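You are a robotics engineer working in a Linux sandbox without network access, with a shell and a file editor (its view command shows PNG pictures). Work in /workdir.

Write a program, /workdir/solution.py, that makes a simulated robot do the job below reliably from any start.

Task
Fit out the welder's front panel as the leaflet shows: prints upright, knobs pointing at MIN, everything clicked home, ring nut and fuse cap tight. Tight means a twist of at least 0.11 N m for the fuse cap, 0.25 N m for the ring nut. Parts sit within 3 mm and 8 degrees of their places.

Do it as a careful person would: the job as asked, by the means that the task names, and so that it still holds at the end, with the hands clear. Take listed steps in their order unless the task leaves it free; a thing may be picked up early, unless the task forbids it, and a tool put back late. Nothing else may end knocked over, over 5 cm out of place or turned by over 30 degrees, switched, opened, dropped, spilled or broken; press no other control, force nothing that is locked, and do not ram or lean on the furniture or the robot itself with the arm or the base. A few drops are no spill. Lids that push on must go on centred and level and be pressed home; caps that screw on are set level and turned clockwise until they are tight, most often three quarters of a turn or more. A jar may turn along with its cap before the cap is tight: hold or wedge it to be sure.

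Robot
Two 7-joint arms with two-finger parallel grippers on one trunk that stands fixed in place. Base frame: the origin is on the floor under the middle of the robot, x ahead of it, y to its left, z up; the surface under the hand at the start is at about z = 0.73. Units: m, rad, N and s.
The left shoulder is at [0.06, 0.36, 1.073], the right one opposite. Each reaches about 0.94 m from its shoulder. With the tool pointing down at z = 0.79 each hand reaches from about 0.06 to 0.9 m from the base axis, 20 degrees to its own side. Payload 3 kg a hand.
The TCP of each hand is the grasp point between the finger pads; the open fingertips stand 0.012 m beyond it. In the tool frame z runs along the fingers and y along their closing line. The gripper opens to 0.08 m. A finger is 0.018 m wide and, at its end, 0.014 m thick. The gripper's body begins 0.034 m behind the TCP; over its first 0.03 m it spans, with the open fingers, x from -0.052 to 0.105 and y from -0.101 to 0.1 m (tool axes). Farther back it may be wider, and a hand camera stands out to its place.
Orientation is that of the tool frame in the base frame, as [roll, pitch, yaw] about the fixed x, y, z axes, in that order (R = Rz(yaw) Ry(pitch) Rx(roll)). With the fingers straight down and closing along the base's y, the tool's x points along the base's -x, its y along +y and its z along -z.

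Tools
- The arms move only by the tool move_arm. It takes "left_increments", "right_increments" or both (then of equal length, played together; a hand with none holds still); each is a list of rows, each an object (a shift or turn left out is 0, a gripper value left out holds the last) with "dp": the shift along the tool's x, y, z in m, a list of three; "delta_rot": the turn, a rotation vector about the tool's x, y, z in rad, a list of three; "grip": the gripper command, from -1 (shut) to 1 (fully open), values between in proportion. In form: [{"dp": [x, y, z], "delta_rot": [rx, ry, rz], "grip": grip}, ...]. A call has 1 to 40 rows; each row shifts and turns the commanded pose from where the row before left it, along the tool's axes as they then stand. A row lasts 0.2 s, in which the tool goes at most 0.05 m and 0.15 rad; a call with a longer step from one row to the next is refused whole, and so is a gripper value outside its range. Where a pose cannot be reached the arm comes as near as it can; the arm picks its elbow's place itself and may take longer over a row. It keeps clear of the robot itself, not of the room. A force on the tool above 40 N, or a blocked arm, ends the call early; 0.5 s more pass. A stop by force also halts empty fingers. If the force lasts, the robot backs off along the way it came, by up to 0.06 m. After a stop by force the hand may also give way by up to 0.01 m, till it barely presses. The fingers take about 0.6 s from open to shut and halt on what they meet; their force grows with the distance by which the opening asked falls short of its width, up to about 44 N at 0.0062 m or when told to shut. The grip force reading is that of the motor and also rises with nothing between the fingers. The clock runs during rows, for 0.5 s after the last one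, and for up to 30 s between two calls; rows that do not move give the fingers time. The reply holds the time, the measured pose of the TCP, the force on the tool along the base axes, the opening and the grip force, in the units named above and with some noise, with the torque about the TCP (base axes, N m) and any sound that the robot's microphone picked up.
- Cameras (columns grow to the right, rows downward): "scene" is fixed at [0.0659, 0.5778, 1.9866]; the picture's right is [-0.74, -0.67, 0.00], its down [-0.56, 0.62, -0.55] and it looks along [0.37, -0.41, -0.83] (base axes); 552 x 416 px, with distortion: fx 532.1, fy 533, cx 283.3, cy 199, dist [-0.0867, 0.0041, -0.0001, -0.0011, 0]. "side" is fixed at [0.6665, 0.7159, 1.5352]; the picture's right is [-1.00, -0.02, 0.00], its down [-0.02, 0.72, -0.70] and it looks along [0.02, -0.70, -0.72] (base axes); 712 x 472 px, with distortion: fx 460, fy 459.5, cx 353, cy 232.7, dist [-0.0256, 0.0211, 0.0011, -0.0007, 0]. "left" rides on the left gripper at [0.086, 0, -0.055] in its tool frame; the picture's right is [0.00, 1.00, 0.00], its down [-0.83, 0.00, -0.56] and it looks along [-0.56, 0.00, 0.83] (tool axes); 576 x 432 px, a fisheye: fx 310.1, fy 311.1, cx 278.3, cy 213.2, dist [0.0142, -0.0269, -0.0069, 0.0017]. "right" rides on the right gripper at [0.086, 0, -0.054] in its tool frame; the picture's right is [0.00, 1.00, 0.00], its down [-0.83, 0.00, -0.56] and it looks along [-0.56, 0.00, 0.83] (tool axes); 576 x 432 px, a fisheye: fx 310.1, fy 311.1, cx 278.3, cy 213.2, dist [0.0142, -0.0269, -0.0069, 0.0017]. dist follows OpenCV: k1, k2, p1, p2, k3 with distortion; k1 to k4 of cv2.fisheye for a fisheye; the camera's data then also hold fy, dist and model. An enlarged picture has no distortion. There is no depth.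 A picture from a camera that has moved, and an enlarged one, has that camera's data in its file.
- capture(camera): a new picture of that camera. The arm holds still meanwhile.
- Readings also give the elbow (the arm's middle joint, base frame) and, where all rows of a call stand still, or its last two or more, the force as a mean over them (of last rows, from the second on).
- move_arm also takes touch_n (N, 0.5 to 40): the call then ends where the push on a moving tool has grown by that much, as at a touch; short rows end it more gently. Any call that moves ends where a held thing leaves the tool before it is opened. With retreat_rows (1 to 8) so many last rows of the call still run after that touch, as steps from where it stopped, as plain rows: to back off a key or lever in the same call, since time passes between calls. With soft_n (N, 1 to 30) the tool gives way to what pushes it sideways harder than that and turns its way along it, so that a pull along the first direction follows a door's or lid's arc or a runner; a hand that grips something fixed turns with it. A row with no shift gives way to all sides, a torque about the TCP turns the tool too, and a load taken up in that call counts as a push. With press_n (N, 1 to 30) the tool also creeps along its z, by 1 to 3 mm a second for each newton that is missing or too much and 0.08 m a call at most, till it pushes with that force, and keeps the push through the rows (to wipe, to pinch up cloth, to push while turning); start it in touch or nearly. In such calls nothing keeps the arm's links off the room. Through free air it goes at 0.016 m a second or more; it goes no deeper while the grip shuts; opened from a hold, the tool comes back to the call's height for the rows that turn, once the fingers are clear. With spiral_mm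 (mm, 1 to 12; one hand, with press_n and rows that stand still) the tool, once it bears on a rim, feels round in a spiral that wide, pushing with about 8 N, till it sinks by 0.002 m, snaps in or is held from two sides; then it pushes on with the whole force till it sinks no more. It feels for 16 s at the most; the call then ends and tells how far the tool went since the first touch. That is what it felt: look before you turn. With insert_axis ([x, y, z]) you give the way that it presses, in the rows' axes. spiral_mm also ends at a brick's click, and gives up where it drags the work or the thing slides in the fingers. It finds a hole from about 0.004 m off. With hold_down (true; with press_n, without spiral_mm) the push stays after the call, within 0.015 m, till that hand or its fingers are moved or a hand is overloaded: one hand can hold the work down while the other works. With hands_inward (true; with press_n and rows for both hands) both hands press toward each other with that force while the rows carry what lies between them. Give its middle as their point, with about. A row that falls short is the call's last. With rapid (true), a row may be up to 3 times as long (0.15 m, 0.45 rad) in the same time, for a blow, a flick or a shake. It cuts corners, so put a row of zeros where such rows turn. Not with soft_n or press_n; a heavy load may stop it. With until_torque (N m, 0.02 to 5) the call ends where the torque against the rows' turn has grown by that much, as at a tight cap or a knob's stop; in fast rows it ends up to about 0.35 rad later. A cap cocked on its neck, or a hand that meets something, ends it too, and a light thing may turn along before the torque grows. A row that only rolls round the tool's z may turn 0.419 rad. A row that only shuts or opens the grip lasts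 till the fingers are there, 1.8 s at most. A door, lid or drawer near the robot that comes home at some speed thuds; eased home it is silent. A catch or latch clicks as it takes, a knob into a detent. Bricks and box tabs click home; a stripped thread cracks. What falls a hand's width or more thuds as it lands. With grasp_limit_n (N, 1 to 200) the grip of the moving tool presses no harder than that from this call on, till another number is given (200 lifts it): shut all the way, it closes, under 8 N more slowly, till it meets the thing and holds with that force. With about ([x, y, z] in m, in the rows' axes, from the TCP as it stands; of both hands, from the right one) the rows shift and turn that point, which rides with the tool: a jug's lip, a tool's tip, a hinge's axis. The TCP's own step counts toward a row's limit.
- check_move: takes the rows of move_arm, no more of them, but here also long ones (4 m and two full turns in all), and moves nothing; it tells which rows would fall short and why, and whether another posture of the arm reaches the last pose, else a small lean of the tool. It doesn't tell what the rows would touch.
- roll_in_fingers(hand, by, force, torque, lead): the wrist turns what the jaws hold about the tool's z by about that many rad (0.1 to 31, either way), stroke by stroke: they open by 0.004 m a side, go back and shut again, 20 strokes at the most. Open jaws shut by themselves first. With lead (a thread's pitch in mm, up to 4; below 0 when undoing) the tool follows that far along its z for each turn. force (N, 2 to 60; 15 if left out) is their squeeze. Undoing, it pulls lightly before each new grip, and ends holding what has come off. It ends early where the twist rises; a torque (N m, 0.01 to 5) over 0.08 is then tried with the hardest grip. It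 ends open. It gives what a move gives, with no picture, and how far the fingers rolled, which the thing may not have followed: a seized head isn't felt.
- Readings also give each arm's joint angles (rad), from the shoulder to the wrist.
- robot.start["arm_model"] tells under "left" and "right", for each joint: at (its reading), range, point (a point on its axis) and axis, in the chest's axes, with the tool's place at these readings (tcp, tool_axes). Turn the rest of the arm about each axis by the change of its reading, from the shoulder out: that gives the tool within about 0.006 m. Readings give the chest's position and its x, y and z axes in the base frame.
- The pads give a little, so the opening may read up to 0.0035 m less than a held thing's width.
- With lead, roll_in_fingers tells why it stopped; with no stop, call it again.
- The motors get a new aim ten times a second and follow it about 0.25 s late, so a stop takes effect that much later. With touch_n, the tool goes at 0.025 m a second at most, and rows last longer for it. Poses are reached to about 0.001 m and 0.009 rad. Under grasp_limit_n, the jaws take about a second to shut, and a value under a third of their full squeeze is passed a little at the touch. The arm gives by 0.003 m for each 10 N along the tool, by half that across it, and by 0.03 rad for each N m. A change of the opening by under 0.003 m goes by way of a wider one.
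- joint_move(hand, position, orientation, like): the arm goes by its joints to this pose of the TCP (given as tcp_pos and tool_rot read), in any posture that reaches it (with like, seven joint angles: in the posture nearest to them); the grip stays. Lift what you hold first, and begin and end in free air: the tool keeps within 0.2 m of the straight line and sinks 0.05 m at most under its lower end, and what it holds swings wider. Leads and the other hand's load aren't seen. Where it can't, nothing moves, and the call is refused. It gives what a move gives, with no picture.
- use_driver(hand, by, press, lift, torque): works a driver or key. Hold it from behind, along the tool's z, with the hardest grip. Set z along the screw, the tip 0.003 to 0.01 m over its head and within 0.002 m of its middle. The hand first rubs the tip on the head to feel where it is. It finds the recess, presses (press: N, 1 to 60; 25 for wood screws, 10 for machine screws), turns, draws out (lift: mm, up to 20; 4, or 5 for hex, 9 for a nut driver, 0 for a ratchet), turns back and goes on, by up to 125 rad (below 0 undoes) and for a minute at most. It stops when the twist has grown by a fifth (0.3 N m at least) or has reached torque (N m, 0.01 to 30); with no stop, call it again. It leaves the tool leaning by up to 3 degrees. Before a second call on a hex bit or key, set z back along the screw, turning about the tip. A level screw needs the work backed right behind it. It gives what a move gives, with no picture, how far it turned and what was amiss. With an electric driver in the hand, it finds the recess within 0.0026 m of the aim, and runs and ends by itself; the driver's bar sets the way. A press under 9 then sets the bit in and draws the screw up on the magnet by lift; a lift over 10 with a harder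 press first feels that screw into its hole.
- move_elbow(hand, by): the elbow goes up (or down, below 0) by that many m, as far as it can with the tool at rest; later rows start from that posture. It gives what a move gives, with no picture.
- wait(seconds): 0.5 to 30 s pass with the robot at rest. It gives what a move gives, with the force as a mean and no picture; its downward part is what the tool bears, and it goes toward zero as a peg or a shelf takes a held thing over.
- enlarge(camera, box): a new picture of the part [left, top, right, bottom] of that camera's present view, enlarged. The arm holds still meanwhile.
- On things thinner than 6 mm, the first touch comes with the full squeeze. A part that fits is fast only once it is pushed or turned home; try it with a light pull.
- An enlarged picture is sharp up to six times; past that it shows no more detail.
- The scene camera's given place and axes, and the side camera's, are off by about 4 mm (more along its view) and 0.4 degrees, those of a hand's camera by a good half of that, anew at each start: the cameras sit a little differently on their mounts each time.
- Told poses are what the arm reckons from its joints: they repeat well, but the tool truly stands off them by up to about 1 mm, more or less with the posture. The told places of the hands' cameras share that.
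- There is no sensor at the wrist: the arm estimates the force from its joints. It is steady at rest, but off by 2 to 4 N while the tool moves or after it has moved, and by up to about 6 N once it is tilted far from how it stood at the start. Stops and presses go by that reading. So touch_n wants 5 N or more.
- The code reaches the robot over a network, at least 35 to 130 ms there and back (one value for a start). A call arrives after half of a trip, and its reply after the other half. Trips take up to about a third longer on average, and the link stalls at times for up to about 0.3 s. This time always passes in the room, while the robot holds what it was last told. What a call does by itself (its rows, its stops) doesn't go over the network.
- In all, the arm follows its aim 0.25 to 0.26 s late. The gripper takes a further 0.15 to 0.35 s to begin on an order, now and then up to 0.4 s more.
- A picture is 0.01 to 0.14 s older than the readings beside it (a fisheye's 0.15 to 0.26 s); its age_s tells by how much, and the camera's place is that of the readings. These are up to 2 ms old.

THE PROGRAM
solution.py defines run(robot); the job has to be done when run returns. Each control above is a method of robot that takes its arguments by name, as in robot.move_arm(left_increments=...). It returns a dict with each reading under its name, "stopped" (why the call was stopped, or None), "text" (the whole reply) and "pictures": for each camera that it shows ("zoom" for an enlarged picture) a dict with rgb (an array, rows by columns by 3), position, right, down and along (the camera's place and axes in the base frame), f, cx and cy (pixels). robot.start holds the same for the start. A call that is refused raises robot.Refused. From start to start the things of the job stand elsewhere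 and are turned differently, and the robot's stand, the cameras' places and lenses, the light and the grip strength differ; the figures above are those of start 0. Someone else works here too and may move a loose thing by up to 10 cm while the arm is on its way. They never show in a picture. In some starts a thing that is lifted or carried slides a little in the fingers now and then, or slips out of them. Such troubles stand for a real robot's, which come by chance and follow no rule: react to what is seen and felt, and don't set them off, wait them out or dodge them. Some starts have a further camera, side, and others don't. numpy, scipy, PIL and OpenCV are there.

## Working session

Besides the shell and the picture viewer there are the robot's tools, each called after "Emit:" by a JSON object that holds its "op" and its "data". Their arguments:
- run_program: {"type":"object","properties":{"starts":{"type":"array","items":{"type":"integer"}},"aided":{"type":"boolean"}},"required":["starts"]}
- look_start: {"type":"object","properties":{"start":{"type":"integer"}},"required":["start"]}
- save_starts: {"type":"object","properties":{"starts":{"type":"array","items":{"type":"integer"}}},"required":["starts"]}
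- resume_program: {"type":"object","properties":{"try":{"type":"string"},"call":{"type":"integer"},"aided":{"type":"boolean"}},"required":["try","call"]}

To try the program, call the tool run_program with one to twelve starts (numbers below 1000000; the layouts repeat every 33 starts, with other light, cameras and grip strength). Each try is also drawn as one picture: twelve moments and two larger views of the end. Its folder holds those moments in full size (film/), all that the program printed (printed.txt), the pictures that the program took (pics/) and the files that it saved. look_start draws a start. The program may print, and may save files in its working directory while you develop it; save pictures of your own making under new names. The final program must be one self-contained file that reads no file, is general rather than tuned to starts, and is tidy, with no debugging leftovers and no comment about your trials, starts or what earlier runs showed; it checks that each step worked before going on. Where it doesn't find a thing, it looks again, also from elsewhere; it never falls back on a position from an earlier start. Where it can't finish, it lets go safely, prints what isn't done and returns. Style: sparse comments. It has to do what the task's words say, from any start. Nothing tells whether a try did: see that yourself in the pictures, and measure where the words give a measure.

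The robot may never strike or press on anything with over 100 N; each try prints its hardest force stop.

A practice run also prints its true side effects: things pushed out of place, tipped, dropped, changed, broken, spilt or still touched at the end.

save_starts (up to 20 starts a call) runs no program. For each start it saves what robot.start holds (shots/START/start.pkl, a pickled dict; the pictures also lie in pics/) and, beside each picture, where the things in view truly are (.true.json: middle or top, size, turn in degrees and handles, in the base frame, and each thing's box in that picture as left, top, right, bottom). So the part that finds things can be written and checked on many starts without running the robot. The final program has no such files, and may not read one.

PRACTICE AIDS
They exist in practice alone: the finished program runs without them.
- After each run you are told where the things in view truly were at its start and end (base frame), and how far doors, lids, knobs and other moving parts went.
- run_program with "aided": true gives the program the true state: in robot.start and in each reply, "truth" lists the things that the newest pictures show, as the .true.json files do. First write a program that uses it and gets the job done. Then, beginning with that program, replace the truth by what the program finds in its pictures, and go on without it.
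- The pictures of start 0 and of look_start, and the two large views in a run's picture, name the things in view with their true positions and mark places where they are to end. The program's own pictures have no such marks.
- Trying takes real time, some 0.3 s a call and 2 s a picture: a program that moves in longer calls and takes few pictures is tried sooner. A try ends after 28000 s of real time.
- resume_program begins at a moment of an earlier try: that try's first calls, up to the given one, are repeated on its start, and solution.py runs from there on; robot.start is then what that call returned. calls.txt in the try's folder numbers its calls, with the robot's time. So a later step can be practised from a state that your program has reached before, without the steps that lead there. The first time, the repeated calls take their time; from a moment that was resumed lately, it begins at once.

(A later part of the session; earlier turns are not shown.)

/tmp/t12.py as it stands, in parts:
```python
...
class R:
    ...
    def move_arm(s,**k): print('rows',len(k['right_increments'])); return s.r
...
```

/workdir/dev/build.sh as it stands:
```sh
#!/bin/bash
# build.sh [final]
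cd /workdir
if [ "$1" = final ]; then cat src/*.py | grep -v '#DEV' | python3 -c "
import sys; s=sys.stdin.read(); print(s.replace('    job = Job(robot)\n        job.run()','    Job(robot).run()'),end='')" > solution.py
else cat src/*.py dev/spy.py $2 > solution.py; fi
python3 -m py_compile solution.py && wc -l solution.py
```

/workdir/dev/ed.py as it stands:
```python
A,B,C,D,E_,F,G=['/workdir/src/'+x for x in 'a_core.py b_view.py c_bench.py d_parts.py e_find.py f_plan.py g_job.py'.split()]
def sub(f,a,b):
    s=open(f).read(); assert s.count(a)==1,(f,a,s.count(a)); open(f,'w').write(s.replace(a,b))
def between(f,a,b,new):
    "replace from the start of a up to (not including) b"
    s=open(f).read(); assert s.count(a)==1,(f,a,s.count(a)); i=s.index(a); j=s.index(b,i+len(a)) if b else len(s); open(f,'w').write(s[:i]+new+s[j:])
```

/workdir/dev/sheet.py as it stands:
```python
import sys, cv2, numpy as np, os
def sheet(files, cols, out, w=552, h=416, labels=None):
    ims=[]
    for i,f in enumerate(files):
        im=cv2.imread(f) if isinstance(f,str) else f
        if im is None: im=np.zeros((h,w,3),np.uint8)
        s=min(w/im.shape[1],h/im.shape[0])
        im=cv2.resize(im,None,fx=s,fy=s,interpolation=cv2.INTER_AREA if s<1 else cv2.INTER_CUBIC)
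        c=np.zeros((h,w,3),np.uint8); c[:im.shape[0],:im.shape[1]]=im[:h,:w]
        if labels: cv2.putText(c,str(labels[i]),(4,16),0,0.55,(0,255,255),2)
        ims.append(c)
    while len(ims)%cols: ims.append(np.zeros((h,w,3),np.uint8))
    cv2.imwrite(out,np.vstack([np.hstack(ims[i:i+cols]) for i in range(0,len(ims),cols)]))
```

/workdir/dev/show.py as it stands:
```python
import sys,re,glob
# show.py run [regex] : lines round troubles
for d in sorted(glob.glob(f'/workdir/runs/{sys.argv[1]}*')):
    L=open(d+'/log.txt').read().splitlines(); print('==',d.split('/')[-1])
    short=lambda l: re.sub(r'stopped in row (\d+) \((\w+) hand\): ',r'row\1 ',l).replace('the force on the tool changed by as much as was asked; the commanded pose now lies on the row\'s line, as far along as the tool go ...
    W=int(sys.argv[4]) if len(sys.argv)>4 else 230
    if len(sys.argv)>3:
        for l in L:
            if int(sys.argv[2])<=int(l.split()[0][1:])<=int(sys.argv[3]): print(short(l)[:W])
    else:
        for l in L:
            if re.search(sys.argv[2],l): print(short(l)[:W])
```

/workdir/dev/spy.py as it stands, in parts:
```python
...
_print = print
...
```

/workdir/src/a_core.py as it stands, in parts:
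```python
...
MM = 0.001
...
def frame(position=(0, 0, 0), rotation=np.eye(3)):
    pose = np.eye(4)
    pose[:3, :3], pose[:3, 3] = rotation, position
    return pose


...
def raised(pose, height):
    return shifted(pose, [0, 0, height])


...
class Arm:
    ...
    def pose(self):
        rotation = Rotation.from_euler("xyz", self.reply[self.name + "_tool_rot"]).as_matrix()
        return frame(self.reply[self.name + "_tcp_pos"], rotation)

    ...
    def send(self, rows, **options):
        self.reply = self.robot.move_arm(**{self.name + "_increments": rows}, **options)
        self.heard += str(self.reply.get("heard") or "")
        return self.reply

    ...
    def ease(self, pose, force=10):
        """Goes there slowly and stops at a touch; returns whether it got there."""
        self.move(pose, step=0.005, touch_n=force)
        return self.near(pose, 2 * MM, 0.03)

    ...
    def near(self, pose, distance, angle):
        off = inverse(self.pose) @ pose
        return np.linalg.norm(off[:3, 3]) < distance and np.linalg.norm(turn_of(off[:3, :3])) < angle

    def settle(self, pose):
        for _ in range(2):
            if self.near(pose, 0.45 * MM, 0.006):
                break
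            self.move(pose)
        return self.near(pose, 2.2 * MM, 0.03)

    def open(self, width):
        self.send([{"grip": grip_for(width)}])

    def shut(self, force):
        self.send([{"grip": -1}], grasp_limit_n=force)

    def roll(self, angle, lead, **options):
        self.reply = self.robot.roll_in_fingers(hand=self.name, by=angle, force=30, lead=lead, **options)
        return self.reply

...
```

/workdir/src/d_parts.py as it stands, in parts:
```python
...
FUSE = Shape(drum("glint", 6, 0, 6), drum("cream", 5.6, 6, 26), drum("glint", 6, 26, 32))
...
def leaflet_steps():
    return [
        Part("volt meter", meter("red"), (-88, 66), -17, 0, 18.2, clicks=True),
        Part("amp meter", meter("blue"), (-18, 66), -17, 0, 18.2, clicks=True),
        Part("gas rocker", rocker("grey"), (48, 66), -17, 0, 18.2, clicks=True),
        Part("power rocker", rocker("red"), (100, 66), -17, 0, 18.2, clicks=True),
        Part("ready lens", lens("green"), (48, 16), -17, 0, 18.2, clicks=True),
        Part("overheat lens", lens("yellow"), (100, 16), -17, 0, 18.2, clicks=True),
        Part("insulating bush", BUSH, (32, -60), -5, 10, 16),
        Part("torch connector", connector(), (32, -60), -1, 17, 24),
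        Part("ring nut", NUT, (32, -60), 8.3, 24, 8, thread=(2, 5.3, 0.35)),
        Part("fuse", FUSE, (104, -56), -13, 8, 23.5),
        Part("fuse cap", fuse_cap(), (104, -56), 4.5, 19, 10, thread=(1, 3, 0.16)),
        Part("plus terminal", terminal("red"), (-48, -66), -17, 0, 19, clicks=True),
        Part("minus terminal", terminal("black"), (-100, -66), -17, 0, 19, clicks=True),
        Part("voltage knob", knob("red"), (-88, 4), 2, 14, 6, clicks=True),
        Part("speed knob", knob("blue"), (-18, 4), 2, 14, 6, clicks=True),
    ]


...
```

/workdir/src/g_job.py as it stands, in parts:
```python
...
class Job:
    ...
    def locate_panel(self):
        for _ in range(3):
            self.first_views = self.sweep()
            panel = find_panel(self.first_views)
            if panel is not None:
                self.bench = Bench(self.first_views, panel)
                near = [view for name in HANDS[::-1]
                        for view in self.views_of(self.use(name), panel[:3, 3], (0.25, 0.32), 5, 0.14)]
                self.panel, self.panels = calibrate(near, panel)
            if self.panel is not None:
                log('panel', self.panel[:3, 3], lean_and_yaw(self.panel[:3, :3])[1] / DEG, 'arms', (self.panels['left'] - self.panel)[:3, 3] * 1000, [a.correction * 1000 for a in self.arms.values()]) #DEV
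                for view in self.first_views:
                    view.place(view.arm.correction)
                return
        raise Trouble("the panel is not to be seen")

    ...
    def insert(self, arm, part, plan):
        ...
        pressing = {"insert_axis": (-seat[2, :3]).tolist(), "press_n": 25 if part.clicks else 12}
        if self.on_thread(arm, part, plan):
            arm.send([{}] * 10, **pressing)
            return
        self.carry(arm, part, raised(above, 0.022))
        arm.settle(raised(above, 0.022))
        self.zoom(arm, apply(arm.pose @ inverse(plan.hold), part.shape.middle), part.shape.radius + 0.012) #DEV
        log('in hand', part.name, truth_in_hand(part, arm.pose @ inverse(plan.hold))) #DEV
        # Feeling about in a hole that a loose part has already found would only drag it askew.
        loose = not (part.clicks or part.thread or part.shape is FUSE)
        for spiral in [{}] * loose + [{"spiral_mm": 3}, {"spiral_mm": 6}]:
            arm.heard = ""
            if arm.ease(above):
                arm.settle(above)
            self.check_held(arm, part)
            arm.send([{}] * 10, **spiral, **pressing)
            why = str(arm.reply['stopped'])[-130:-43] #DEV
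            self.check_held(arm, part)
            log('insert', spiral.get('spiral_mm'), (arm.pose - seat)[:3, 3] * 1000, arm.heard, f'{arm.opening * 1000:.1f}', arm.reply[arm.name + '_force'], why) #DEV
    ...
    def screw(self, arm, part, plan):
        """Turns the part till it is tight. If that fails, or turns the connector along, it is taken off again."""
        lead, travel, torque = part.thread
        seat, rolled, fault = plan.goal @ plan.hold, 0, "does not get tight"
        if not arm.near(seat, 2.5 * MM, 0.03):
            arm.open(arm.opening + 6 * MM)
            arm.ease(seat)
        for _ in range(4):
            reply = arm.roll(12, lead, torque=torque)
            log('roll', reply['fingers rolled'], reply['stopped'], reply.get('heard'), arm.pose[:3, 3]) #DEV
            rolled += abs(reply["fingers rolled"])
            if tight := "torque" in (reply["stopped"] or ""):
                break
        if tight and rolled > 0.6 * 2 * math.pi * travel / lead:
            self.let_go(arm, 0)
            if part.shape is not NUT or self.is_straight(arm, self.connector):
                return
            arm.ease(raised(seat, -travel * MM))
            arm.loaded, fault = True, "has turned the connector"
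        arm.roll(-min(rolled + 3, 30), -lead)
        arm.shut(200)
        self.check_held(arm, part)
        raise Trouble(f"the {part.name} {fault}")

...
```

```bash
cd /workdir; cat dev/x0.py; cat dev/off.py; cat dev/drops.py | head -40; cat /tmp/b12.py
```

```text
class Arm(Arm):
    def __init__(self, robot, name):
        self.robot, self.name, self.heard = robot, name, ''
        self.reply = robot.move_arm(**{name + '_increments': [{}]})
    def st(a, t): _print(t, np.round(a.pose[:3, 3], 3), 'yaw %.0f' % (attitude(a.name, a.pose)[2] / DEG), np.round(a.reply[a.name + '_joint angles'], 2), 'elbow', np.round(a.reply[a.name + '_elbow'], 3), round(a.reply['clock'], 1), (a.reply['stopped'] or '')[20:60])
import sys,glob,json,pickle,os
import numpy as np,cv2
cv2.setNumThreads(1)
sys.path.insert(0,'/workdir/dev')
from sheet import sheet
for f in sorted(glob.glob('/workdir/src/*.py')): exec(compile(open(f).read(),f,'exec'))
exec(open('/workdir/dev/spy.py').read()); print=_print
np.set_printoptions(precision=3,suppress=True,linewidth=170)
def loadpic(f):
    c=json.load(open(f[:-4]+'.json')); c['rgb']=cv2.imread(f)[:,:,::-1].copy(); return c
def files(run): return sorted(glob.glob(f'/workdir/runs/{run}/pics/*.png'),key=lambda f:int(f.split('/')[-1].split('_')[0]))
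MOUNT=frame([0.086,0,-0.0545],np.array([[0,1,0],[-0.8277,0,-0.5612],[-0.5612,0,0.8277]]).T)
class Fake:
    def __init__(s,name): s.name=name; s.correction=np.zeros(6); s.opening=.08; s.mat_tones=[]
def survey(start):
    run=f'011_start{start}'; log=pickle.load(open(f'/workdir/runs/{run}/log.pkl','rb'))
    fs=[f for f in files(run) if not f.split('/')[-1].startswith('000')]
    V=[];truth={}; arms={h:Fake(h) for h in HANDS}
    for f,r in zip(fs,log):
        h=f.split('_')[-1][:-4]; a=arms[h]
        p=loadpic(f); a.pose=camera_frame(p)@inverse(MOUNT)
        V.append(View(p,a)); truth.update({t['name']:t for t in r['truth']})
    return V,truth
STARTS=[33,35,37,38,39,50,51,52,53,57,59,60]
def save(im,f='a.png'): cv2.imwrite('/workdir/view/'+f,np.ascontiguousarray(im[...,::-1]) if im.ndim==3 else im)
def up(im): return np.ascontiguousarray(im[::-1,::-1])
def tile(ims,cols):
    h=max(i.shape[0] for i in ims); w=max(i.shape[1] for i in ims); out=[]
    for i in ims:
        if i.ndim==2: i=np.dstack([i]*3)
        c=np.zeros((h,w,3),np.uint8); c[:i.shape[0],:i.shape[1]]=i; out.append(c)
    while len(out)%cols: out.append(np.zeros((h,w,3),np.uint8))
    return np.vstack([np.hstack(out[i:i+cols]) for i in range(0,len(out),cols)])
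HE0={'right':np.array([1.65,-3.15,-0.39,-1.61,1.36,-2.65])/1000,'left':np.array([1.12,-0.52,-5.34,-2.14,-1.06,0.71])/1000}
def mkview(f,h,opening=.08,he=None,hues=None):
    a=Fake(h); p=loadpic(f); a.pose=camera_frame(p)@inverse(MOUNT); a.opening=opening
    if he is not None: a.correction=he
    if hues is not None: a.mat_hues=list(hues)
    return View(p,a)
def overlay(v,shape,pose,size=300,rad=None,g=.7):
    c=apply(pose,shape.middle); d=v.position-c; d/=np.linalg.norm(d); x=np.cross(v.pose[:3,1],d); x/=np.linalg.norm(x)
    plane=frame(c,np.column_stack([x,np.cross(d,x),d])); rad=rad or shape.radius*1.35
    p=Patch(v,plane,rad,rad*2/size); off=(np.indices(p.seen.shape)[::-1]-p.half)*p.cell
    im,ok=v.resample(v.rgb,apply(plane,np.dstack([*off,0*off[0]]))); im=(255*(im/255.)**g).astype(np.uint8); im[~ok,0]=np.minimum(im[~ok,0].astype(int)+40,255)
    L=p.render(shape,pose); e=(L!=np.roll(L,1,0))|(L!=np.roll(L,1,1)); im[e]=(255,0,255); return im[:size,:size][:,::-1].copy()
def label(im,t,y=14): im=np.ascontiguousarray(im); cv2.putText(im,t,(3,y),0,.45,(255,255,0),1,cv2.LINE_AA); return im
PARTS={p.name:p for p in leaflet_steps()}; PARTS['panel fuse']=PARTS['fuse']
def truepose(t): return frame([*t['centre'][:2],t['foot_top_z'][0]],yawed(t['yaw']*DEG))
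class Run:
    def __init__(s,run):
        s.dir=glob.glob(f'/workdir/runs/{run}*')[0]; d=pickle.load(open(s.dir+'/data.pkl','rb')); s.__dict__.update(d)
        fs=[f for f in files(s.dir.split('/')[-1]) if not f.split('/')[-1].startswith('000')]
        assert len(fs)==len(s.pics),(len(fs),len(s.pics))
        s.by={p['n']:dict(p,file=f) for p,f in zip(s.pics,fs)}
        s.B=Bench.__new__(Bench); s.B.pose=s.panel; s.B.taken=np.zeros(BENCH.shape,bool); s.B.__dict__.update(d['bench'])
    def view(s,n):
        p=s.by[n]; a=Fake(p['hand']); a.pose=p['pose']; a.opening=p['opening']; a.correction=p['correction']; a.mat_tones=list(p['tones']) if 'tones' in p else [np.r_[4.45,p['hues']]]*9
        return View(loadpic(p['file']),a)
    def before(s,n,k): return [m for m in s.by if m<=n][-k:]
    def im(s,n,size=380,g=.7): return label(cv2.resize((255*(cv2.imread(s.by[n]['file'])[...,::-1]/255.)**g).astype(np.uint8),(size,size),interpolation=cv2.INTER_AREA),str(n))
# drops.py 'run glob' [all]: each slip, where the part came to rest and how it went on
import sys,re,glob,pickle,numpy as np
tot=ok=0
for d in sorted(glob.glob('/workdir/runs/'+sys.argv[1]+'*')):
    try: D=pickle.load(open(d+'/data.pkl','rb'))
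    except Exception: continue
    L=open(d+'/log.txt').read().splitlines(); P=D['panel']; fl=D['bench']
    ev=[(int(l.split()[0][1:]),l.split(' ',1)[1]) for l in L if l[0]=='#' and ' ' in l]
    for i,(n,l) in enumerate(ev):
        m=re.match(r'!! the (.*) slipped',l)
        if not m: continue
        name=m[1]; tn='panel fuse' if name=='fuse' else name
        rest=[x for x in ev[i+1:] if x[1] in (f'mounted {name}',f'!! not done: the {name}') or x[1].startswith(f'!! the {name} slipped')]
        end=rest[0] if rest else (9999,'?')
        ts=[p['truth'][tn] for p in D['pics'] if p['n']>n and tn in p['truth']]
        t=ts[0] if ts else None; where=''
        if t:
            c=np.array(t['centre']); loc=(np.linalg.inv(P)@np.r_[c,1])[:3]*1000; cell=tuple(np.clip(np.round((c[:2]-(.2,-.9))/.002).astype(int),0,(499,849)))
            where=('panel' if fl['panel'][cell] else 'jig' if fl['jig'][cell] else 'board' if fl['boards'][cell] else 'mat')+f" {t['centre']} T{t['tilt']} loc {loc.round()[:2]}"
        tr=[x[1][3:].replace('the '+name,'').strip() for x in ev[i+1:] if x[0]<=end[0] and x[1].startswith('!!') and x!=end]
        good='mounted' in end[1] or 'slipped' in end[1]; tot+=1; ok+=good
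        if not good or tr or len(sys.argv)>2: print(d[-12:],f'#{n}-{end[0]}',name,'OK ' if good else 'BAD',where,tr)
print(ok,'of',tot)
exec(open('/workdir/dev/off.py').read())
import time
for run,n in (('025_start164',244),('023_start131',179)):
    R=Run(run); name='power rocker'; p=PARTS[name]
    t=R.by[n]['truth'][name]; room=Room(R.B,[])
    c=tuple(np.round(BENCH.cells(t['centre'])).astype(int)); print(run,t['centre'],'gap',[2*np.argmax(R.B.floor[c[0]+k,c[1]::-1]>.76) for k in (0,-20,-40,-50)],'front',BENCH.at((np.argmax(R.B.foreign[c[0]-75:,c[1]-30])+c[0]-75,0),0)[0])
    for d in ((0,0),(4,0),(8,0),(4,-3),(4,-6),(4,3)):
        p.pose=shifted(truepose(t),(d[0]*MM,d[1]*MM,0)); P=list(plans_for(p,room,R.panels)); print(d,[(round(float(q.cost),1),round(np.arccos(-(p.pose@q.grip)[2,2])/DEG),round(q.opening*1000)) for q in P[:5]])
```

```bash
cd /workdir; cat > dev/x3.py <<'E'

exec(open('/workdir/dev/x0.py').read()) if 0 else None
class Arm(Arm):
    def __init__(self, robot, name):
        self.robot, self.name, self.heard = robot, name, ''
        self.reply = robot.move_arm(**{name + '_increments': [{}]})
def run(robot):
    a = Arm(robot, 'left')
    def st(t): _print(t, np.round(a.pose[:3, 3], 4), a.reply['left_force'], round(a.opening, 4), a.reply.get('fingers rolled'), round(a.reply['clock']), a.reply['stopped'], a.reply.get('heard'))
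    def yaw():
        r = robot.capture(camera='left'); _print([(t['name'], t['yaw'], t['centre']) for t in r['truth'] if t['name'] in ('torch connector', 'ring nut')])
    st('start'); seat = frame((0.6514, -0.1017, 0.7991), a.pose[:3, :3])
    above = raised(seat, 0.0197)
    a.ease(above); a.settle(above); st('above')
    a.send([{}] * 10, press_n=12); st('press'); yaw()
    a.open(a.opening + 6 * MM); a.settle(seat); st('centred')
    for _ in range(2): a.roll(12, 2, torque=0.35); st('roll')
    yaw()
    for k in range(4):
        r = a.roll(-12, -2); st('undo'); _print(r['text'][:300].replace('\n', ' | ')); yaw()
        a.shut(200); ok = a.ease(raised(a.pose, 0.02), 15); st('lift')
        if ok: break
    yaw()
E
dev/build.sh dev dev/x3.py
```

```text
2459 solution.py
```

Emit:
{"op": "resume_program", "data": {"try": "027_start167", "call": 663, "aided": true}}

```text
start 167: the program ran to its end; ended at 1493 s after 19 calls; force stops 0; side effects: fp ring is still touched; picture: runs/028_start167/film.png
truly, at the start (base frame, m): insulating bush middle [0.611, -0.535, 0.741], turned -93.0 degrees; torch connector middle [0.7, -0.32, 0.754], turned -90.0 degrees; panel fuse middle [0.638, -0.334, 0.75], turned -90.0 degrees; volt meter middle [0.449, 0.22, 0.742], turned 165.0 degrees; amp meter middle [0.421, -0.013, 0.742], turned 151.0 degrees; gas rocker middle [0.663, 0.371, 0.745], turned -15.0 degrees; power rocker middle [0.843, 0.062, 0.745], turned -83.0 degrees; voltage knob middle [0.628, 0.152, 0.763], turned 0.0 degrees; speed knob middle [0.628, 0.309, 0.763], turned -90.0 degrees; ready lens middle [0.577, -0.267, 0.745], turned -115.0 degrees; overheat lens middle [0.507, -0.202, 0.745], turned 21.0 degrees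; minus terminal middle [0.527, -0.011, 0.745], turned -100.0 degrees; plus terminal middle [0.846, 0.18, 0.745], turned 117.0 degrees; ring nut middle [0.776, -0.365, 0.765], turned -90.0 degrees; fuse cap middle [0.638, -0.441, 0.765], turned -90.0 degrees; control parts board middle [0.7, 0.23, 0.742], turned -90.0 degrees
truly, at the end (base frame, m): insulating bush middle [0.65, -0.102, 0.777], turned 36.0 degrees; torch connector middle [0.651, -0.102, 0.788], turned -89.0 degrees; volt meter middle [0.776, 0.018, 0.766], turned -90.0 degrees; amp meter middle [0.776, -0.052, 0.766], turned -90.0 degrees; gas rocker middle [0.776, -0.118, 0.769], turned -90.0 degrees; power rocker middle [0.776, -0.17, 0.769], turned -89.0 degrees; voltage knob middle [0.628, 0.152, 0.763], turned 0.0 degrees; speed knob middle [0.628, 0.309, 0.763], turned -90.0 degrees; ready lens middle [0.726, -0.118, 0.769], turned -9.0 degrees; overheat lens middle [0.726, -0.17, 0.769], turned -9.0 degrees; minus terminal middle [0.527, -0.011, 0.745], turned -100.0 degrees; plus terminal middle [0.846, 0.18, 0.745], turned 117.0 degrees; ring nut middle [0.651, -0.102, 0.816], turned -61.0 degrees; fuse cap middle [0.638, -0.441, 0.765], turned -90.0 degrees; torch parts board middle [0.715, -0.364, 0.742], turned -90.0 degrees; front panel leaflet middle [0.972, -0.075, 0.863], turned -89.0 degrees
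start [ 0.6507 -0.1015  0.8407] [-0.2, 1.7, 0.3] 0.051 None 1279 None None
above [ 0.6514 -0.1021  0.8189] [0.5, 0.7, -0.5] 0.051 None 1280 None None
press [ 0.6504 -0.1016  0.8   ] [-8.1, 6.7, 11.7] 0.051 None 1283 None None
[('torch connector', -89.0, [0.651, -0.101, 0.788]), ('ring nut', -153.0, [0.65, -0.102, 0.791])]
centred [ 0.6514 -0.1008  0.7982] [1.2, 1.9, 0.1] 0.0568 None 1286 None None
roll [ 0.6502 -0.1019  0.795 ] [-0.2, -0.7, -1.0] 0.065 12.008 1329 None None
roll [ 0.6503 -0.102   0.7928] [0.2, 0.5, -0.4] 0.0658 6.964 1376 the twist at the wrist rose to the torque asked for None
[('torch connector', -90.0, [0.651, -0.102, 0.788]), ('ring nut', 174.0, [0.65, -0.102, 0.785])]
undo [ 0.6503 -0.1018  0.7972] [2.1, 1.6, 0.7] 0.065 -12.008 1449 None None
clock: 1449.0 | left_tcp_pos: [0.6503, -0.1018, 0.7972] | left_tool_rot: [-3.131, -0.022, 1.635] | left_force: [2.1, 1.6, 0.7] | left_mean force: [2.16, 1.64, 0.66] | left_moment: [0.07, 0.33, -0.17] | left_opening: 0.065 | left_grip_force: 0.1 | left_joint angles: [0.485, 1.025, 0.267, 1.213, -0.291, 0.963, -0.705
[('torch connector', -90.0, [0.651, -0.102, 0.788]), ('ring nut', 139.0, [0.65, -0.102, 0.789])]
lift [ 0.6503 -0.1018  0.7972] [2.0, 2.1, 0.5] 0.0498 None 1452 stopped in row 3 (left hand): the force on the tool changed by as much as was asked; the commanded pose now lies on the row's line, as far along as the tool got None
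undo [ 0.6506 -0.1022  0.8053] [1.4, -0.8, -1.2] 0.0501 -9.076 1491 it has come off its thread and is still held None
clock: 1490.6 | left_tcp_pos: [0.6506, -0.1022, 0.8053] | left_tool_rot: [3.122, 0.014, -1.845] | left_force: [1.4, -0.8, -1.2] | left_moment: [0.35, 0.25, -0.35] | left_opening: 0.0501 | left_grip_force: 27.4 | left_joint angles: [0.803, 1.004, -0.201, 1.216, 0.201, 0.963, 1.871] | left_elbow: [0.2871, 0.1488, 1.1
[('torch connector', -89.0, [0.651, -0.102, 0.788]), ('ring nut', -61.0, [0.65, -0.102, 0.797])]
lift [ 0.6509 -0.1019  0.8245] [0.9, -0.8, -1.2] 0.0498 None 1493 None None
[('torch connector', -89.0, [0.651, -0.102, 0.788]), ('ring nut', -61.0, [0.651, -0.102, 0.816])]
```

```bash
cd /workdir; cp -r src /tmp/src_bak6; python3 - <<'E'
exec(open('/workdir/dev/ed.py').read())
sub(G,'''        # Feeling about in a hole that a loose part has already found would only drag it askew.
        loose = not (part.clicks or part.thread or part.shape is FUSE)
''','''        # Feeling about in a hole that a loose part has already found would only drag it askew.
        loose = not (part.clicks or part.shape is FUSE)
''')
sub(G,'''        if not arm.near(seat, 2.5 * MM, 0.03):
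            arm.open(arm.opening + 6 * MM)
            arm.ease(seat)
''','''        arm.open(arm.opening + 6 * MM)
        arm.ease(seat)
''')
sub(G,'''        arm.roll(-min(rolled + 3, 30), -lead)
        arm.shut(200)
''','''        for _ in range(3):
            if "come off" in (arm.roll(-12, -lead)["stopped"] or ""):
                break
        arm.shut(200)
''')
E
for s in 165 166 167 169; do python3 dev/show.py 027_start$s 'fuse(?! cap)' | grep -v search | cut -c1-220 | head -24; done; python3 dev/drops.py 027
```

```text
== 027_start165
#529 fuse [0.7029 -0.3463] [49/38/w56 e0.8,-0.1, -24/-36/w0 FAR@0.656,-0.416, -27/-37/w0 FAR@0.632,-0.404]
#538 inspect fuse right 3 [fuse:56/44/w235 e0.8,-0.3]
#539 plan fuse right final 0.1 pitch 0 at [0.0 0.0 35.5] w 6 open 18 rel 18 goal [0.6043 -0.1742 0.7581] tilt 0
#551 DROP fuse [0.6046 -0.1734 0.8403]
#551 !! the fuse slipped out of the fingers
#559 inspect fuse left 3 []
#568 fuse [0.6046 -0.1734] [25/25/w49 FAR@0.693,-0.199 T9/0, 22/22/w38 FAR@0.686,-0.199 T17/0, 15/31/w2 FAR@0.550,-0.259, -4/-4/w0 FAR@0.609,-0.101 T14/0]
#577 inspect fuse right 3 []
#592 fuse [0.7029 -0.3463] [13/-7/w0 FAR@0.587,-0.260, -20/-35/w0 FAR@0.655,-0.413, -29/-44/w0 FAR@0.633,-0.404]
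#600 fuse [0.667 0.237] [25/9/w4 FAR@0.590,0.151, 20/1/w0 FAR@0.590,0.315, -46/-69/w0 FAR@0.607,0.160]
#608 fuse [0.6046 -0.0034] [16/16/w16 FAR@0.730,-0.071 T18/0, -0/-0/w0 FAR@0.700,-0.064 T61/0, -5/-5/w0 FAR@0.609,-0.101 T14/0]
#615 inspect fuse right 3 []
#622 fuse [0.4346 -0.1734] [22/22/w36 FAR@0.555,-0.207 T36/0, 11/11/w8 FAR@0.552,-0.220 T23/0, 7/7/w3 FAR@0.546,-0.210 T92/0]
#629 inspect fuse right 3 []
#638 fuse [0.6046 -0.3434] [27/27/w59 FAR@0.546,-0.210 T90/0, 24/24/w44 FAR@0.569,-0.223 T69/0, 19/19/w26 FAR@0.703,-0.239 T51/0, -21/-31/w0 FAR@0.660,-0.418]
#646 inspect fuse right 3 []
#652 inspect fuse right 3 [fuse:31/31/w268 FAR@0.584,-0.214 T92/0]
#652 !! there is no way to take the fuse
#659 inspect fuse right 3 []
#667 inspect fuse right 3 []
#675 fuse [0.584 -0.214] [31/31/w89 FAR@0.733,-0.203 T92/0, 22/22/w36 FAR@0.732,-0.226 T127/0, 18/18/w22 FAR@0.685,-0.222 T77/0, -43/-67/w0 FAR@0.620,-0.275]
#682 inspect fuse right 3 []
#689 inspect fuse right 3 []
== 027_start166
#660 fuse [0.6924 -0.3227] [49/31/w44 e-0.3,0.2, -15/-38/w0 FAR@0.630,-0.378, -33/-38/w0 FAR@0.610,-0.367]
#669 inspect fuse right 3 [fuse:30/30/w239 e4.5,-3.6,z2.7 T30/0, fuse:53/41/w0 e0.1,-0.0]
#670 plan fuse right final 0.1 pitch 40 at [12.2 0.0 30.4] w 6 open 18 rel 18 goal [0.604 -0.1237 0.7646] tilt 0
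#685 DROP fuse [0.6162 -0.1201 0.8646]
#685 !! the fuse slipped out of the fingers
#693 inspect fuse left 3 []
#702 fuse [0.6162 -0.1201] [44/44/w208 e-1.0,0.5,z2.7 T63/90, 19/19/w25 FAR@0.741,-0.151 T88/90, 0/33/w0 FAR@0.734,-0.245 T0/90, -6/-6/w0 FAR@0.605,-0.049 T18/90]
#711 inspect fuse right 3 []
#721 inspect fuse right 3 [fuse:61/61/w1541 FAR@0.728,-0.151 T91/90, fuse:56/56/w855 FAR@0.729,-0.152 T89/90]
#721 !! there is no way to take the fuse
#729 inspect fuse right 3 []
#737 fuse [0.7281 -0.1514] [24/24/w45 FAR@0.692,-0.036 T82/90, 24/24/w43 FAR@0.735,-0.011 T22/90, 22/22/w35 FAR@0.738,-0.153 T89/90, -35/-32/w0 FAR@0.617,-0.252 T0/90]
#744 inspect fuse right 3 []
#751 inspect fuse right 3 []
#760 inspect fuse right 3 [fuse:48/48/w794 FAR@0.727,-0.152 T92/90]
#760 !! there is no way to take the fuse
#768 inspect fuse right 3 [fuse:37/37/w413 FAR@0.741,-0.152 T90/90]
#768 !! there is no way to take the fuse
#775 inspect fuse right 3 [fuse:78/78/w3043 FAR@0.726,-0.151 T88/90, fuse:54/54/w230 FAR@0.748,-0.151 T89/90]
#775 !! there is no way to take the fuse
#783 inspect fuse right 3 [fuse:42/42/w574 FAR@0.741,-0.152 T86/90]
#783 !! there is no way to take the fuse
#783 !! not done: the fuse
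== 027_start167
#971 fuse [0.713 -0.365] [62/46/w107 e-0.5,-0.6, -17/-34/w0 FAR@0.649,-0.449, -21/-37/w0 FAR@0.628,-0.441]
#980 inspect fuse right 3 [fuse:34/34/w323 e4.6,-4.7,z2.8 T32/0, fuse:66/51/w0 e-0.3,-1.1]
#981 plan fuse right final 0.1 pitch 40 at [12.2 0.0 30.4] w 6 open 18 rel 18 goal [0.6539 -0.1751 0.7644] tilt 0
#995 DROP fuse [0.6447 -0.3408 0.8644]
#995 !! the fuse slipped out of the fingers
#1002 fuse [0.6447 -0.3408] [59/46/w103 e-0.6,-0.9, 20/20/w29 FAR@0.710,-0.202 T46/0, 18/18/w22 FAR@0.594,-0.211 T90/0, 18/18/w21 FAR@0.603,-0.208 T27/0]
#1010 inspect fuse right 3 [fuse:33/33/w305 e2.7,-4.4,z1.7 T20/0, fuse:55/44/w0 e-0.2,-1.5]
#1011 plan fuse right final 0.4 pitch 10 at [0.0 0.0 36.9] w 6 open 18 rel 18 goal [0.6539 -0.1751 0.7578] tilt 0
#1023 in hand fuse [[5.3 3.0 0.2], tilt, 20, yaw, 157]
#1033 !! the fuse is not seated
#1039 inspect fuse right 3 [fuse:49/-7/w104 FAR@0.652,-0.174 T0/90]
#1039 !! there is no way to take the fuse
#1047 fuse [0.6517 -0.1741] [38/38/w144 FAR@0.742,-0.201 T8/90, 23/23/w42 FAR@0.793,-0.203 T88/90, 15/15/w14 FAR@0.767,-0.211 T95/90, 20/31/w3 FAR@0.569,-0.242 T0/90]
#1054 inspect fuse right 3 []
#1061 inspect fuse right 3 [fuse:78/78/w3051 FAR@0.811,-0.189 T89/90]
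#1061 !! there is no way to take the fuse
#1068 inspect fuse right 3 [fuse:53/53/w1037 FAR@0.812,-0.171 T90/90, fuse:35/35/w74 FAR@0.796,-0.203 T89/90]
#1068 !! there is no way to take the fuse
#1075 inspect fuse right 3 []
#1075 !! there is no way to take the fuse
#1075 !! not done: the fuse
#1533 !! not done: ring nut, fuse, minus terminal, voltage knob
== 027_start169
#885 fuse [0.7496 -0.302] [75/61/w208 e0.6,1.2, -20/-36/w0 FAR@0.679,-0.381, -33/-53/w0 FAR@0.867,-0.229]
#893 inspect fuse right 2 [fuse:74/57/w518 e0.3,1.3]
#894 plan fuse right final 0.1 pitch 0 at [0.0 0.0 35.5] w 6 open 18 rel 18 goal [0.6539 -0.1232 0.758] tilt 0
#906 DROP fuse [0.6548 -0.1217 0.8402]
#906 !! the fuse slipped out of the fingers
#914 inspect fuse left 3 []
#928 fuse [0.6548 -0.1217] [54/54/w368 FAR@0.773,-0.151 T89/90, 27/27/w59 FAR@0.783,-0.151 T95/90, 12/12/w8 FAR@0.799,-0.151 T78/90, -13/-31/w0 FAR@0.669,-0.191 T0/90]
#936 inspect fuse right 3 [fuse:45/45/w683 FAR@0.790,-0.151 T87/90, fuse:36/36/w156 FAR@0.788,-0.151 T93/90]
#936 !! there is no way to take the fuse
#944 inspect fuse right 3 [fuse:53/53/w1029 FAR@0.796,-0.151 T88/90, fuse:41/41/w190 FAR@0.787,-0.151 T89/90]
#944 !! there is no way to take the fuse
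#951 inspect fuse right 3 [fuse:33/33/w313 FAR@0.788,-0.151 T91/90]
#951 !! there is no way to take the fuse
#959 inspect fuse right 3 [fuse:58/58/w1313 FAR@0.778,-0.151 T91/90, fuse:52/52/w628 FAR@0.796,-0.151 T89/90]
#959 !! there is no way to take the fuse
#966 inspect fuse right 3 [fuse:63/63/w1658 FAR@0.790,-0.151 T89/90]
#966 !! there is no way to take the fuse
#966 !! not done: the fuse
#1392 !! not done: fuse
027_start165 #551-917 fuse BAD panel [0.609, -0.2, 0.786] T0 loc [130. -52.] ['there is no way to take', 'has moved', 'there is no way to take', 'there is no way to take', 'there is no way to take']
027_start166 #685-783 fuse BAD panel [0.633, -0.14, 0.773] T90 loc [120. -27.] ['there is no way to take', 'there is no way to take', 'there is no way to take', 'there is no way to take', 'there is no way to take']
027_start167 #548-962 ring nut BAD mat [0.562, -0.3, 0.741] T180 loc [ 229. -149.] ['has moved', 'has turned the connector', 'has turned the connector', 'has turned the connector', 'has turned the connector']
027_start167 #995-1075 fuse BAD board [0.638, -0.334, 0.75] T0 loc [264. -73.] ['is not seated', 'there is no way to take', 'there is no way to take', 'there is no way to take', 'there is no way to take']
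027_start167 #1149-1447 minus terminal BAD mat [0.509, -0.007, 0.744] T74 loc [ -64. -201.] []
027_start167 #1467-1505 voltage knob BAD panel [0.707, 0.049, 0.784] T101 loc [-119.   -3.] ['there is no way to take', 'there is no way to take', 'there is no way to take', 'there is no way to take', 'there is no way to take']
027_start168 #86-208 volt meter BAD panel [0.736, -0.045, 0.782] T180 loc [-25.  76.] ['is not to be found']
027_start168 #590-771 overheat lens OK  mat [0.653, -0.235, 0.741] T113 loc [165.  -7.] ['has moved']
027_start169 #906-966 fuse BAD panel [0.617, -0.111, 0.773] T90 loc [ 91. -92.] ['there is no way to take', 'there is no way to take', 'there is no way to take', 'there is no way to take', 'there is no way to take']
027_start169 #989-1233 fuse cap OK  mat [0.585, -0.204, 0.741] T180 loc [ 184. -124.] ['the fingers do not get to']
027_start173 #435-526 fuse OK  mat [0.587, -0.246, 0.733] T90 loc [176. -73.] ['the fingers missed']
027_start173 #578-627 plus terminal OK  panel [0.576, -0.007, 0.785] T0 loc [-63. -84.] ['the fingers missed']
027_start173 #666-779 voltage knob BAD panel [0.634, -0.008, 0.779] T180 loc [-62. -26.] ['there is no way to take', 'there is no way to take', 'there is no way to take', 'there is no way to take', 'there is no way to take']
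027_start197 #127-252 amp meter BAD panel [0.709, 0.07, 0.782] T180 loc [-40.  49.] ['is not to be found']
027_start197 #627-697 fuse OK  mat [0.595, -0.133, 0.746] T0 loc [163. -65.] ['has moved']
46 of 56
```

```bash
cd /workdir; for d in runs/02[357]*; do echo -n "${d:5} "; grep -m1 -h "inspect fuse [lr]" $d/log.txt | cut -c1-170 || echo; done; grep -h "in hand fuse \[" runs/02[357]*/log.txt
```

```text
023_start101 #417 inspect fuse right 3 [fuse:51/37/w169 e0.2,0.6]
023_start104 #392 inspect fuse right 3 [fuse:64/49/w338 e-0.4,0.6]
023_start105 #396 inspect fuse right 3 [fuse:60/48/w285 e-0.2,-0.6]
023_start110 #363 inspect fuse right 2 [fuse:68/55/w419 e-0.8,-0.2]
023_start118 #408 inspect fuse right 3 [fuse:64/52/w368 e0.4,0.7]
023_start122 #368 inspect fuse right 3 [fuse:58/45/w258 e0.7,-0.1]
023_start123 #446 inspect fuse right 3 [fuse:54/46/w236 e-0.5,-0.5]
023_start125 #345 inspect fuse right 3 [fuse:49/37/w150 e0.7,-0.9]
023_start126 #378 inspect fuse right 2 [fuse:57/40/w215 e0.1,-0.1]
023_start128 #395 inspect fuse right 3 [fuse:57/43/w234 e0.6,0.3]
023_start131 #394 inspect fuse right 3 [fuse:59/49/w285 e-0.0,-0.1]
023_start99 #376 inspect fuse right 3 [fuse:34/26/w59 e0.7,-0.1]
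025_start135 #533 inspect fuse right 3 [fuse:63/50/w335 e-0.5,-0.8]
025_start139 025_start140 #691 inspect fuse right 3 [fuse:54/43/w207 e1.2,0.2]
025_start143 #493 inspect fuse right 3 [fuse:51/40/w177 e-1.2,1.2]
025_start144 #815 inspect fuse right 3 [fuse:45/35/w122 e0.4,-0.6]
025_start156 025_start157 #575 inspect fuse right 2 [fuse:77/61/w606 e0.1,0.5]
025_start158 #844 inspect fuse right 2 [fuse:75/60/w562 e-0.7,0.4]
025_start160 #620 inspect fuse right 3 [fuse:55/44/w232 e-0.0,0.3]
025_start162 #576 inspect fuse right 3 [fuse:56/43/w224 e0.8,0.8]
025_start163 #465 inspect fuse right 2 [fuse:65/51/w356 e1.0,0.4]
025_start164 #845 inspect fuse right 3 [fuse:47/35/w131 e0.5,0.6]
027_start165 #538 inspect fuse right 3 [fuse:56/44/w235 e0.8,-0.3]
027_start166 #669 inspect fuse right 3 [fuse:30/30/w239 e4.5,-3.6,z2.7 T30/0, fuse:53/41/w0 e0.1,-0.0]
027_start167 #980 inspect fuse right 3 [fuse:34/34/w323 e4.6,-4.7,z2.8 T32/0, fuse:66/51/w0 e-0.3,-1.1]
027_start168 #962 inspect fuse right 3 [fuse:56/41/w219 e-0.3,0.6]
027_start169 #893 inspect fuse right 2 [fuse:74/57/w518 e0.3,1.3]
027_start172 #604 inspect fuse right 3 [fuse:66/55/w404 e0.1,1.9]
027_start173 #421 inspect fuse right 2 [fuse:63/49/w321 e0.2,0.2]
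027_start177 #752 inspect fuse right 3 [fuse:61/49/w304 e1.3,-0.1]
027_start182 #567 inspect fuse right 3 [fuse:64/49/w337 e-0.9,0.4]
027_start197 #612 inspect fuse right 3 [fuse:58/43/w252 e0.8,0.5]
#430 in hand fuse [[0.5417 -0.2115 0.1998], tilt, 0, yaw, -110]
#405 in hand fuse [[0.7165 -1.13 0.7997], tilt, 0, yaw, -51]
#410 in hand fuse [[-0.5883 -0.2169 0.4998], tilt, 1, yaw, -109]
#377 in hand fuse [[-0.6343 0.5758 -0.0001], tilt, 0, yaw, -100]
#422 in hand fuse [[0.1488 0.1102 0.4999], tilt, 0, yaw, -45]
#382 in hand fuse [[-0.2708 0.2894 1.3], tilt, 1, yaw, -97]
#460 in hand fuse [[0.3891 0.526 0.4997], tilt, 0, yaw, -99]
#357 in hand fuse [[-0.4072 0.081 -0.5005], tilt, 0, yaw, -100]
#390 in hand fuse [[-0.0076 0.2493 0.3999], tilt, 0, yaw, -28]
#411 in hand fuse [[-0.1341 -0.248 -0.0002], tilt, 0, yaw, -106]
#408 in hand fuse [[0.147 0.2601 0.1998], tilt, 0, yaw, -97]
#388 in hand fuse [[0.0945 -0.0545 0.0997], tilt, 1, yaw, -106]
#507 in hand fuse [[0.6792 -0.3877 -0.3002], tilt, 1, yaw, -100]
#828 in hand fuse [[0.1957 0.3021 -0.3005], tilt, 1, yaw, -110]
#590 in hand fuse [[0.7363 1.295 -0.6], tilt, 0, yaw, -50]
#858 in hand fuse [[-0.2342 -0.6929 -0.4005], tilt, 0, yaw, -100]
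#479 in hand fuse [[-0.0583 -0.0685 0.9998], tilt, 0, yaw, -130]
#1023 in hand fuse [[5.3 3.0 0.2], tilt, 20, yaw, 157]
#976 in hand fuse [[0.365 0.1947 0.7996], tilt, 0, yaw, -114]
#619 in hand fuse [[-0.3 -1.6 0.5], tilt, 1, yaw, -53]
#516 in hand fuse [[-0.3073 -0.0458 -0.6852], tilt, 2, yaw, 35]
#832 in hand fuse [[-0.9 0.5 -2.5], tilt, 2, yaw, 35]
#580 in hand fuse [[0.416 0.2528 0.6999], tilt, 1, yaw, -99]
#687 in hand fuse [[0.0927 0.249 -1.1], tilt, 0, yaw, -116]
```

```bash
cd /workdir; cat /tmp/fz.py; cat dev/reg.py
```

```text
exec(open('/workdir/dev/off.py').read())
import re,time
part=PARTS['fuse']
def cases(most=3):
  for d in sorted(glob.glob('/workdir/runs/025*')):
    if not os.path.exists(d+'/data.pkl'): continue
    R=Run(d.split('/')[-1]); dropped=False; k=0
    for l in open(d+'/log.txt'):
        if 'fuse slipped' in l: dropped=True
        if 'mounted fuse' in l: dropped=False
        m=re.match(r'#(\d+) (fuse \[|inspect fuse (left|right))',l)
        if not (m and dropped): continue
        ns=R.before(int(m[1]),3); ts=[R.by[n]['truth']['panel fuse'] for n in R.by if n>=ns[0] and 'panel fuse' in R.by[n]['truth']]
        if not ts: continue
        t=TRUTH['panel fuse']=ts[0]; V=[R.view(n) for n in ns]; c=np.array(t['centre'])
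        if not all(np.abs(v.project(c)/v.rgb.shape[1::-1]-.5).max()<.47 for v in V): continue
        k+=1
        if k>most: break
        yield f'{d[-3:]} {m[1]}',R,V,t,c
# reg.py 'run glob' 'part regex' [half]: replays recorded inspections
exec(open('/workdir/dev/off.py').read())
import re
ds=sorted(glob.glob('/workdir/runs/'+sys.argv[1]+'*'))
if len(sys.argv)>3: ds=ds[int(sys.argv[3])::2]
for d in ds:
    if not os.path.exists(d+'/data.pkl'): continue
    R=Run(d.split('/')[-1])
    for l in open(d+'/log.txt'):
        m=re.match(r'#(\d+) inspect (.*?) (left|right) (\d) (.*)',l)
        if not m or not re.search(sys.argv[2],m[2]): continue
        ns=R.before(int(m[1]),int(m[4])); part=PARTS[m[2]]
        TRUTH.clear()
        for n in ns: TRUTH.update(R.by[n]['truth'])
        t=_truth(part)
        if not t: continue
        V=[R.view(n) for n in ns]
        xy=np.array(t['centre'][:2])+(.001,-.001)
        if np.abs(V[0].project(np.array(t['centre']))/V[0].rgb.shape[1::-1]-.5).max()>.3: continue
        G=sorted(close_guesses([part],V,xy,R.B,{}),key=lambda g:-g.worth)
        ok=G and abs(tilt_of(G[0].pose)/DEG-t['tilt'])<12 and np.linalg.norm(G[0].middle-t['centre'])<.004
        old=m[5].split(', ')[0].split(':')[-1].strip(']')
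        print('ok ' if ok else 'BAD',d[-12:],m[1],m[2],'|',' ; '.join(describe(g) for g in G[:2]),'| was',old,flush=True)
```

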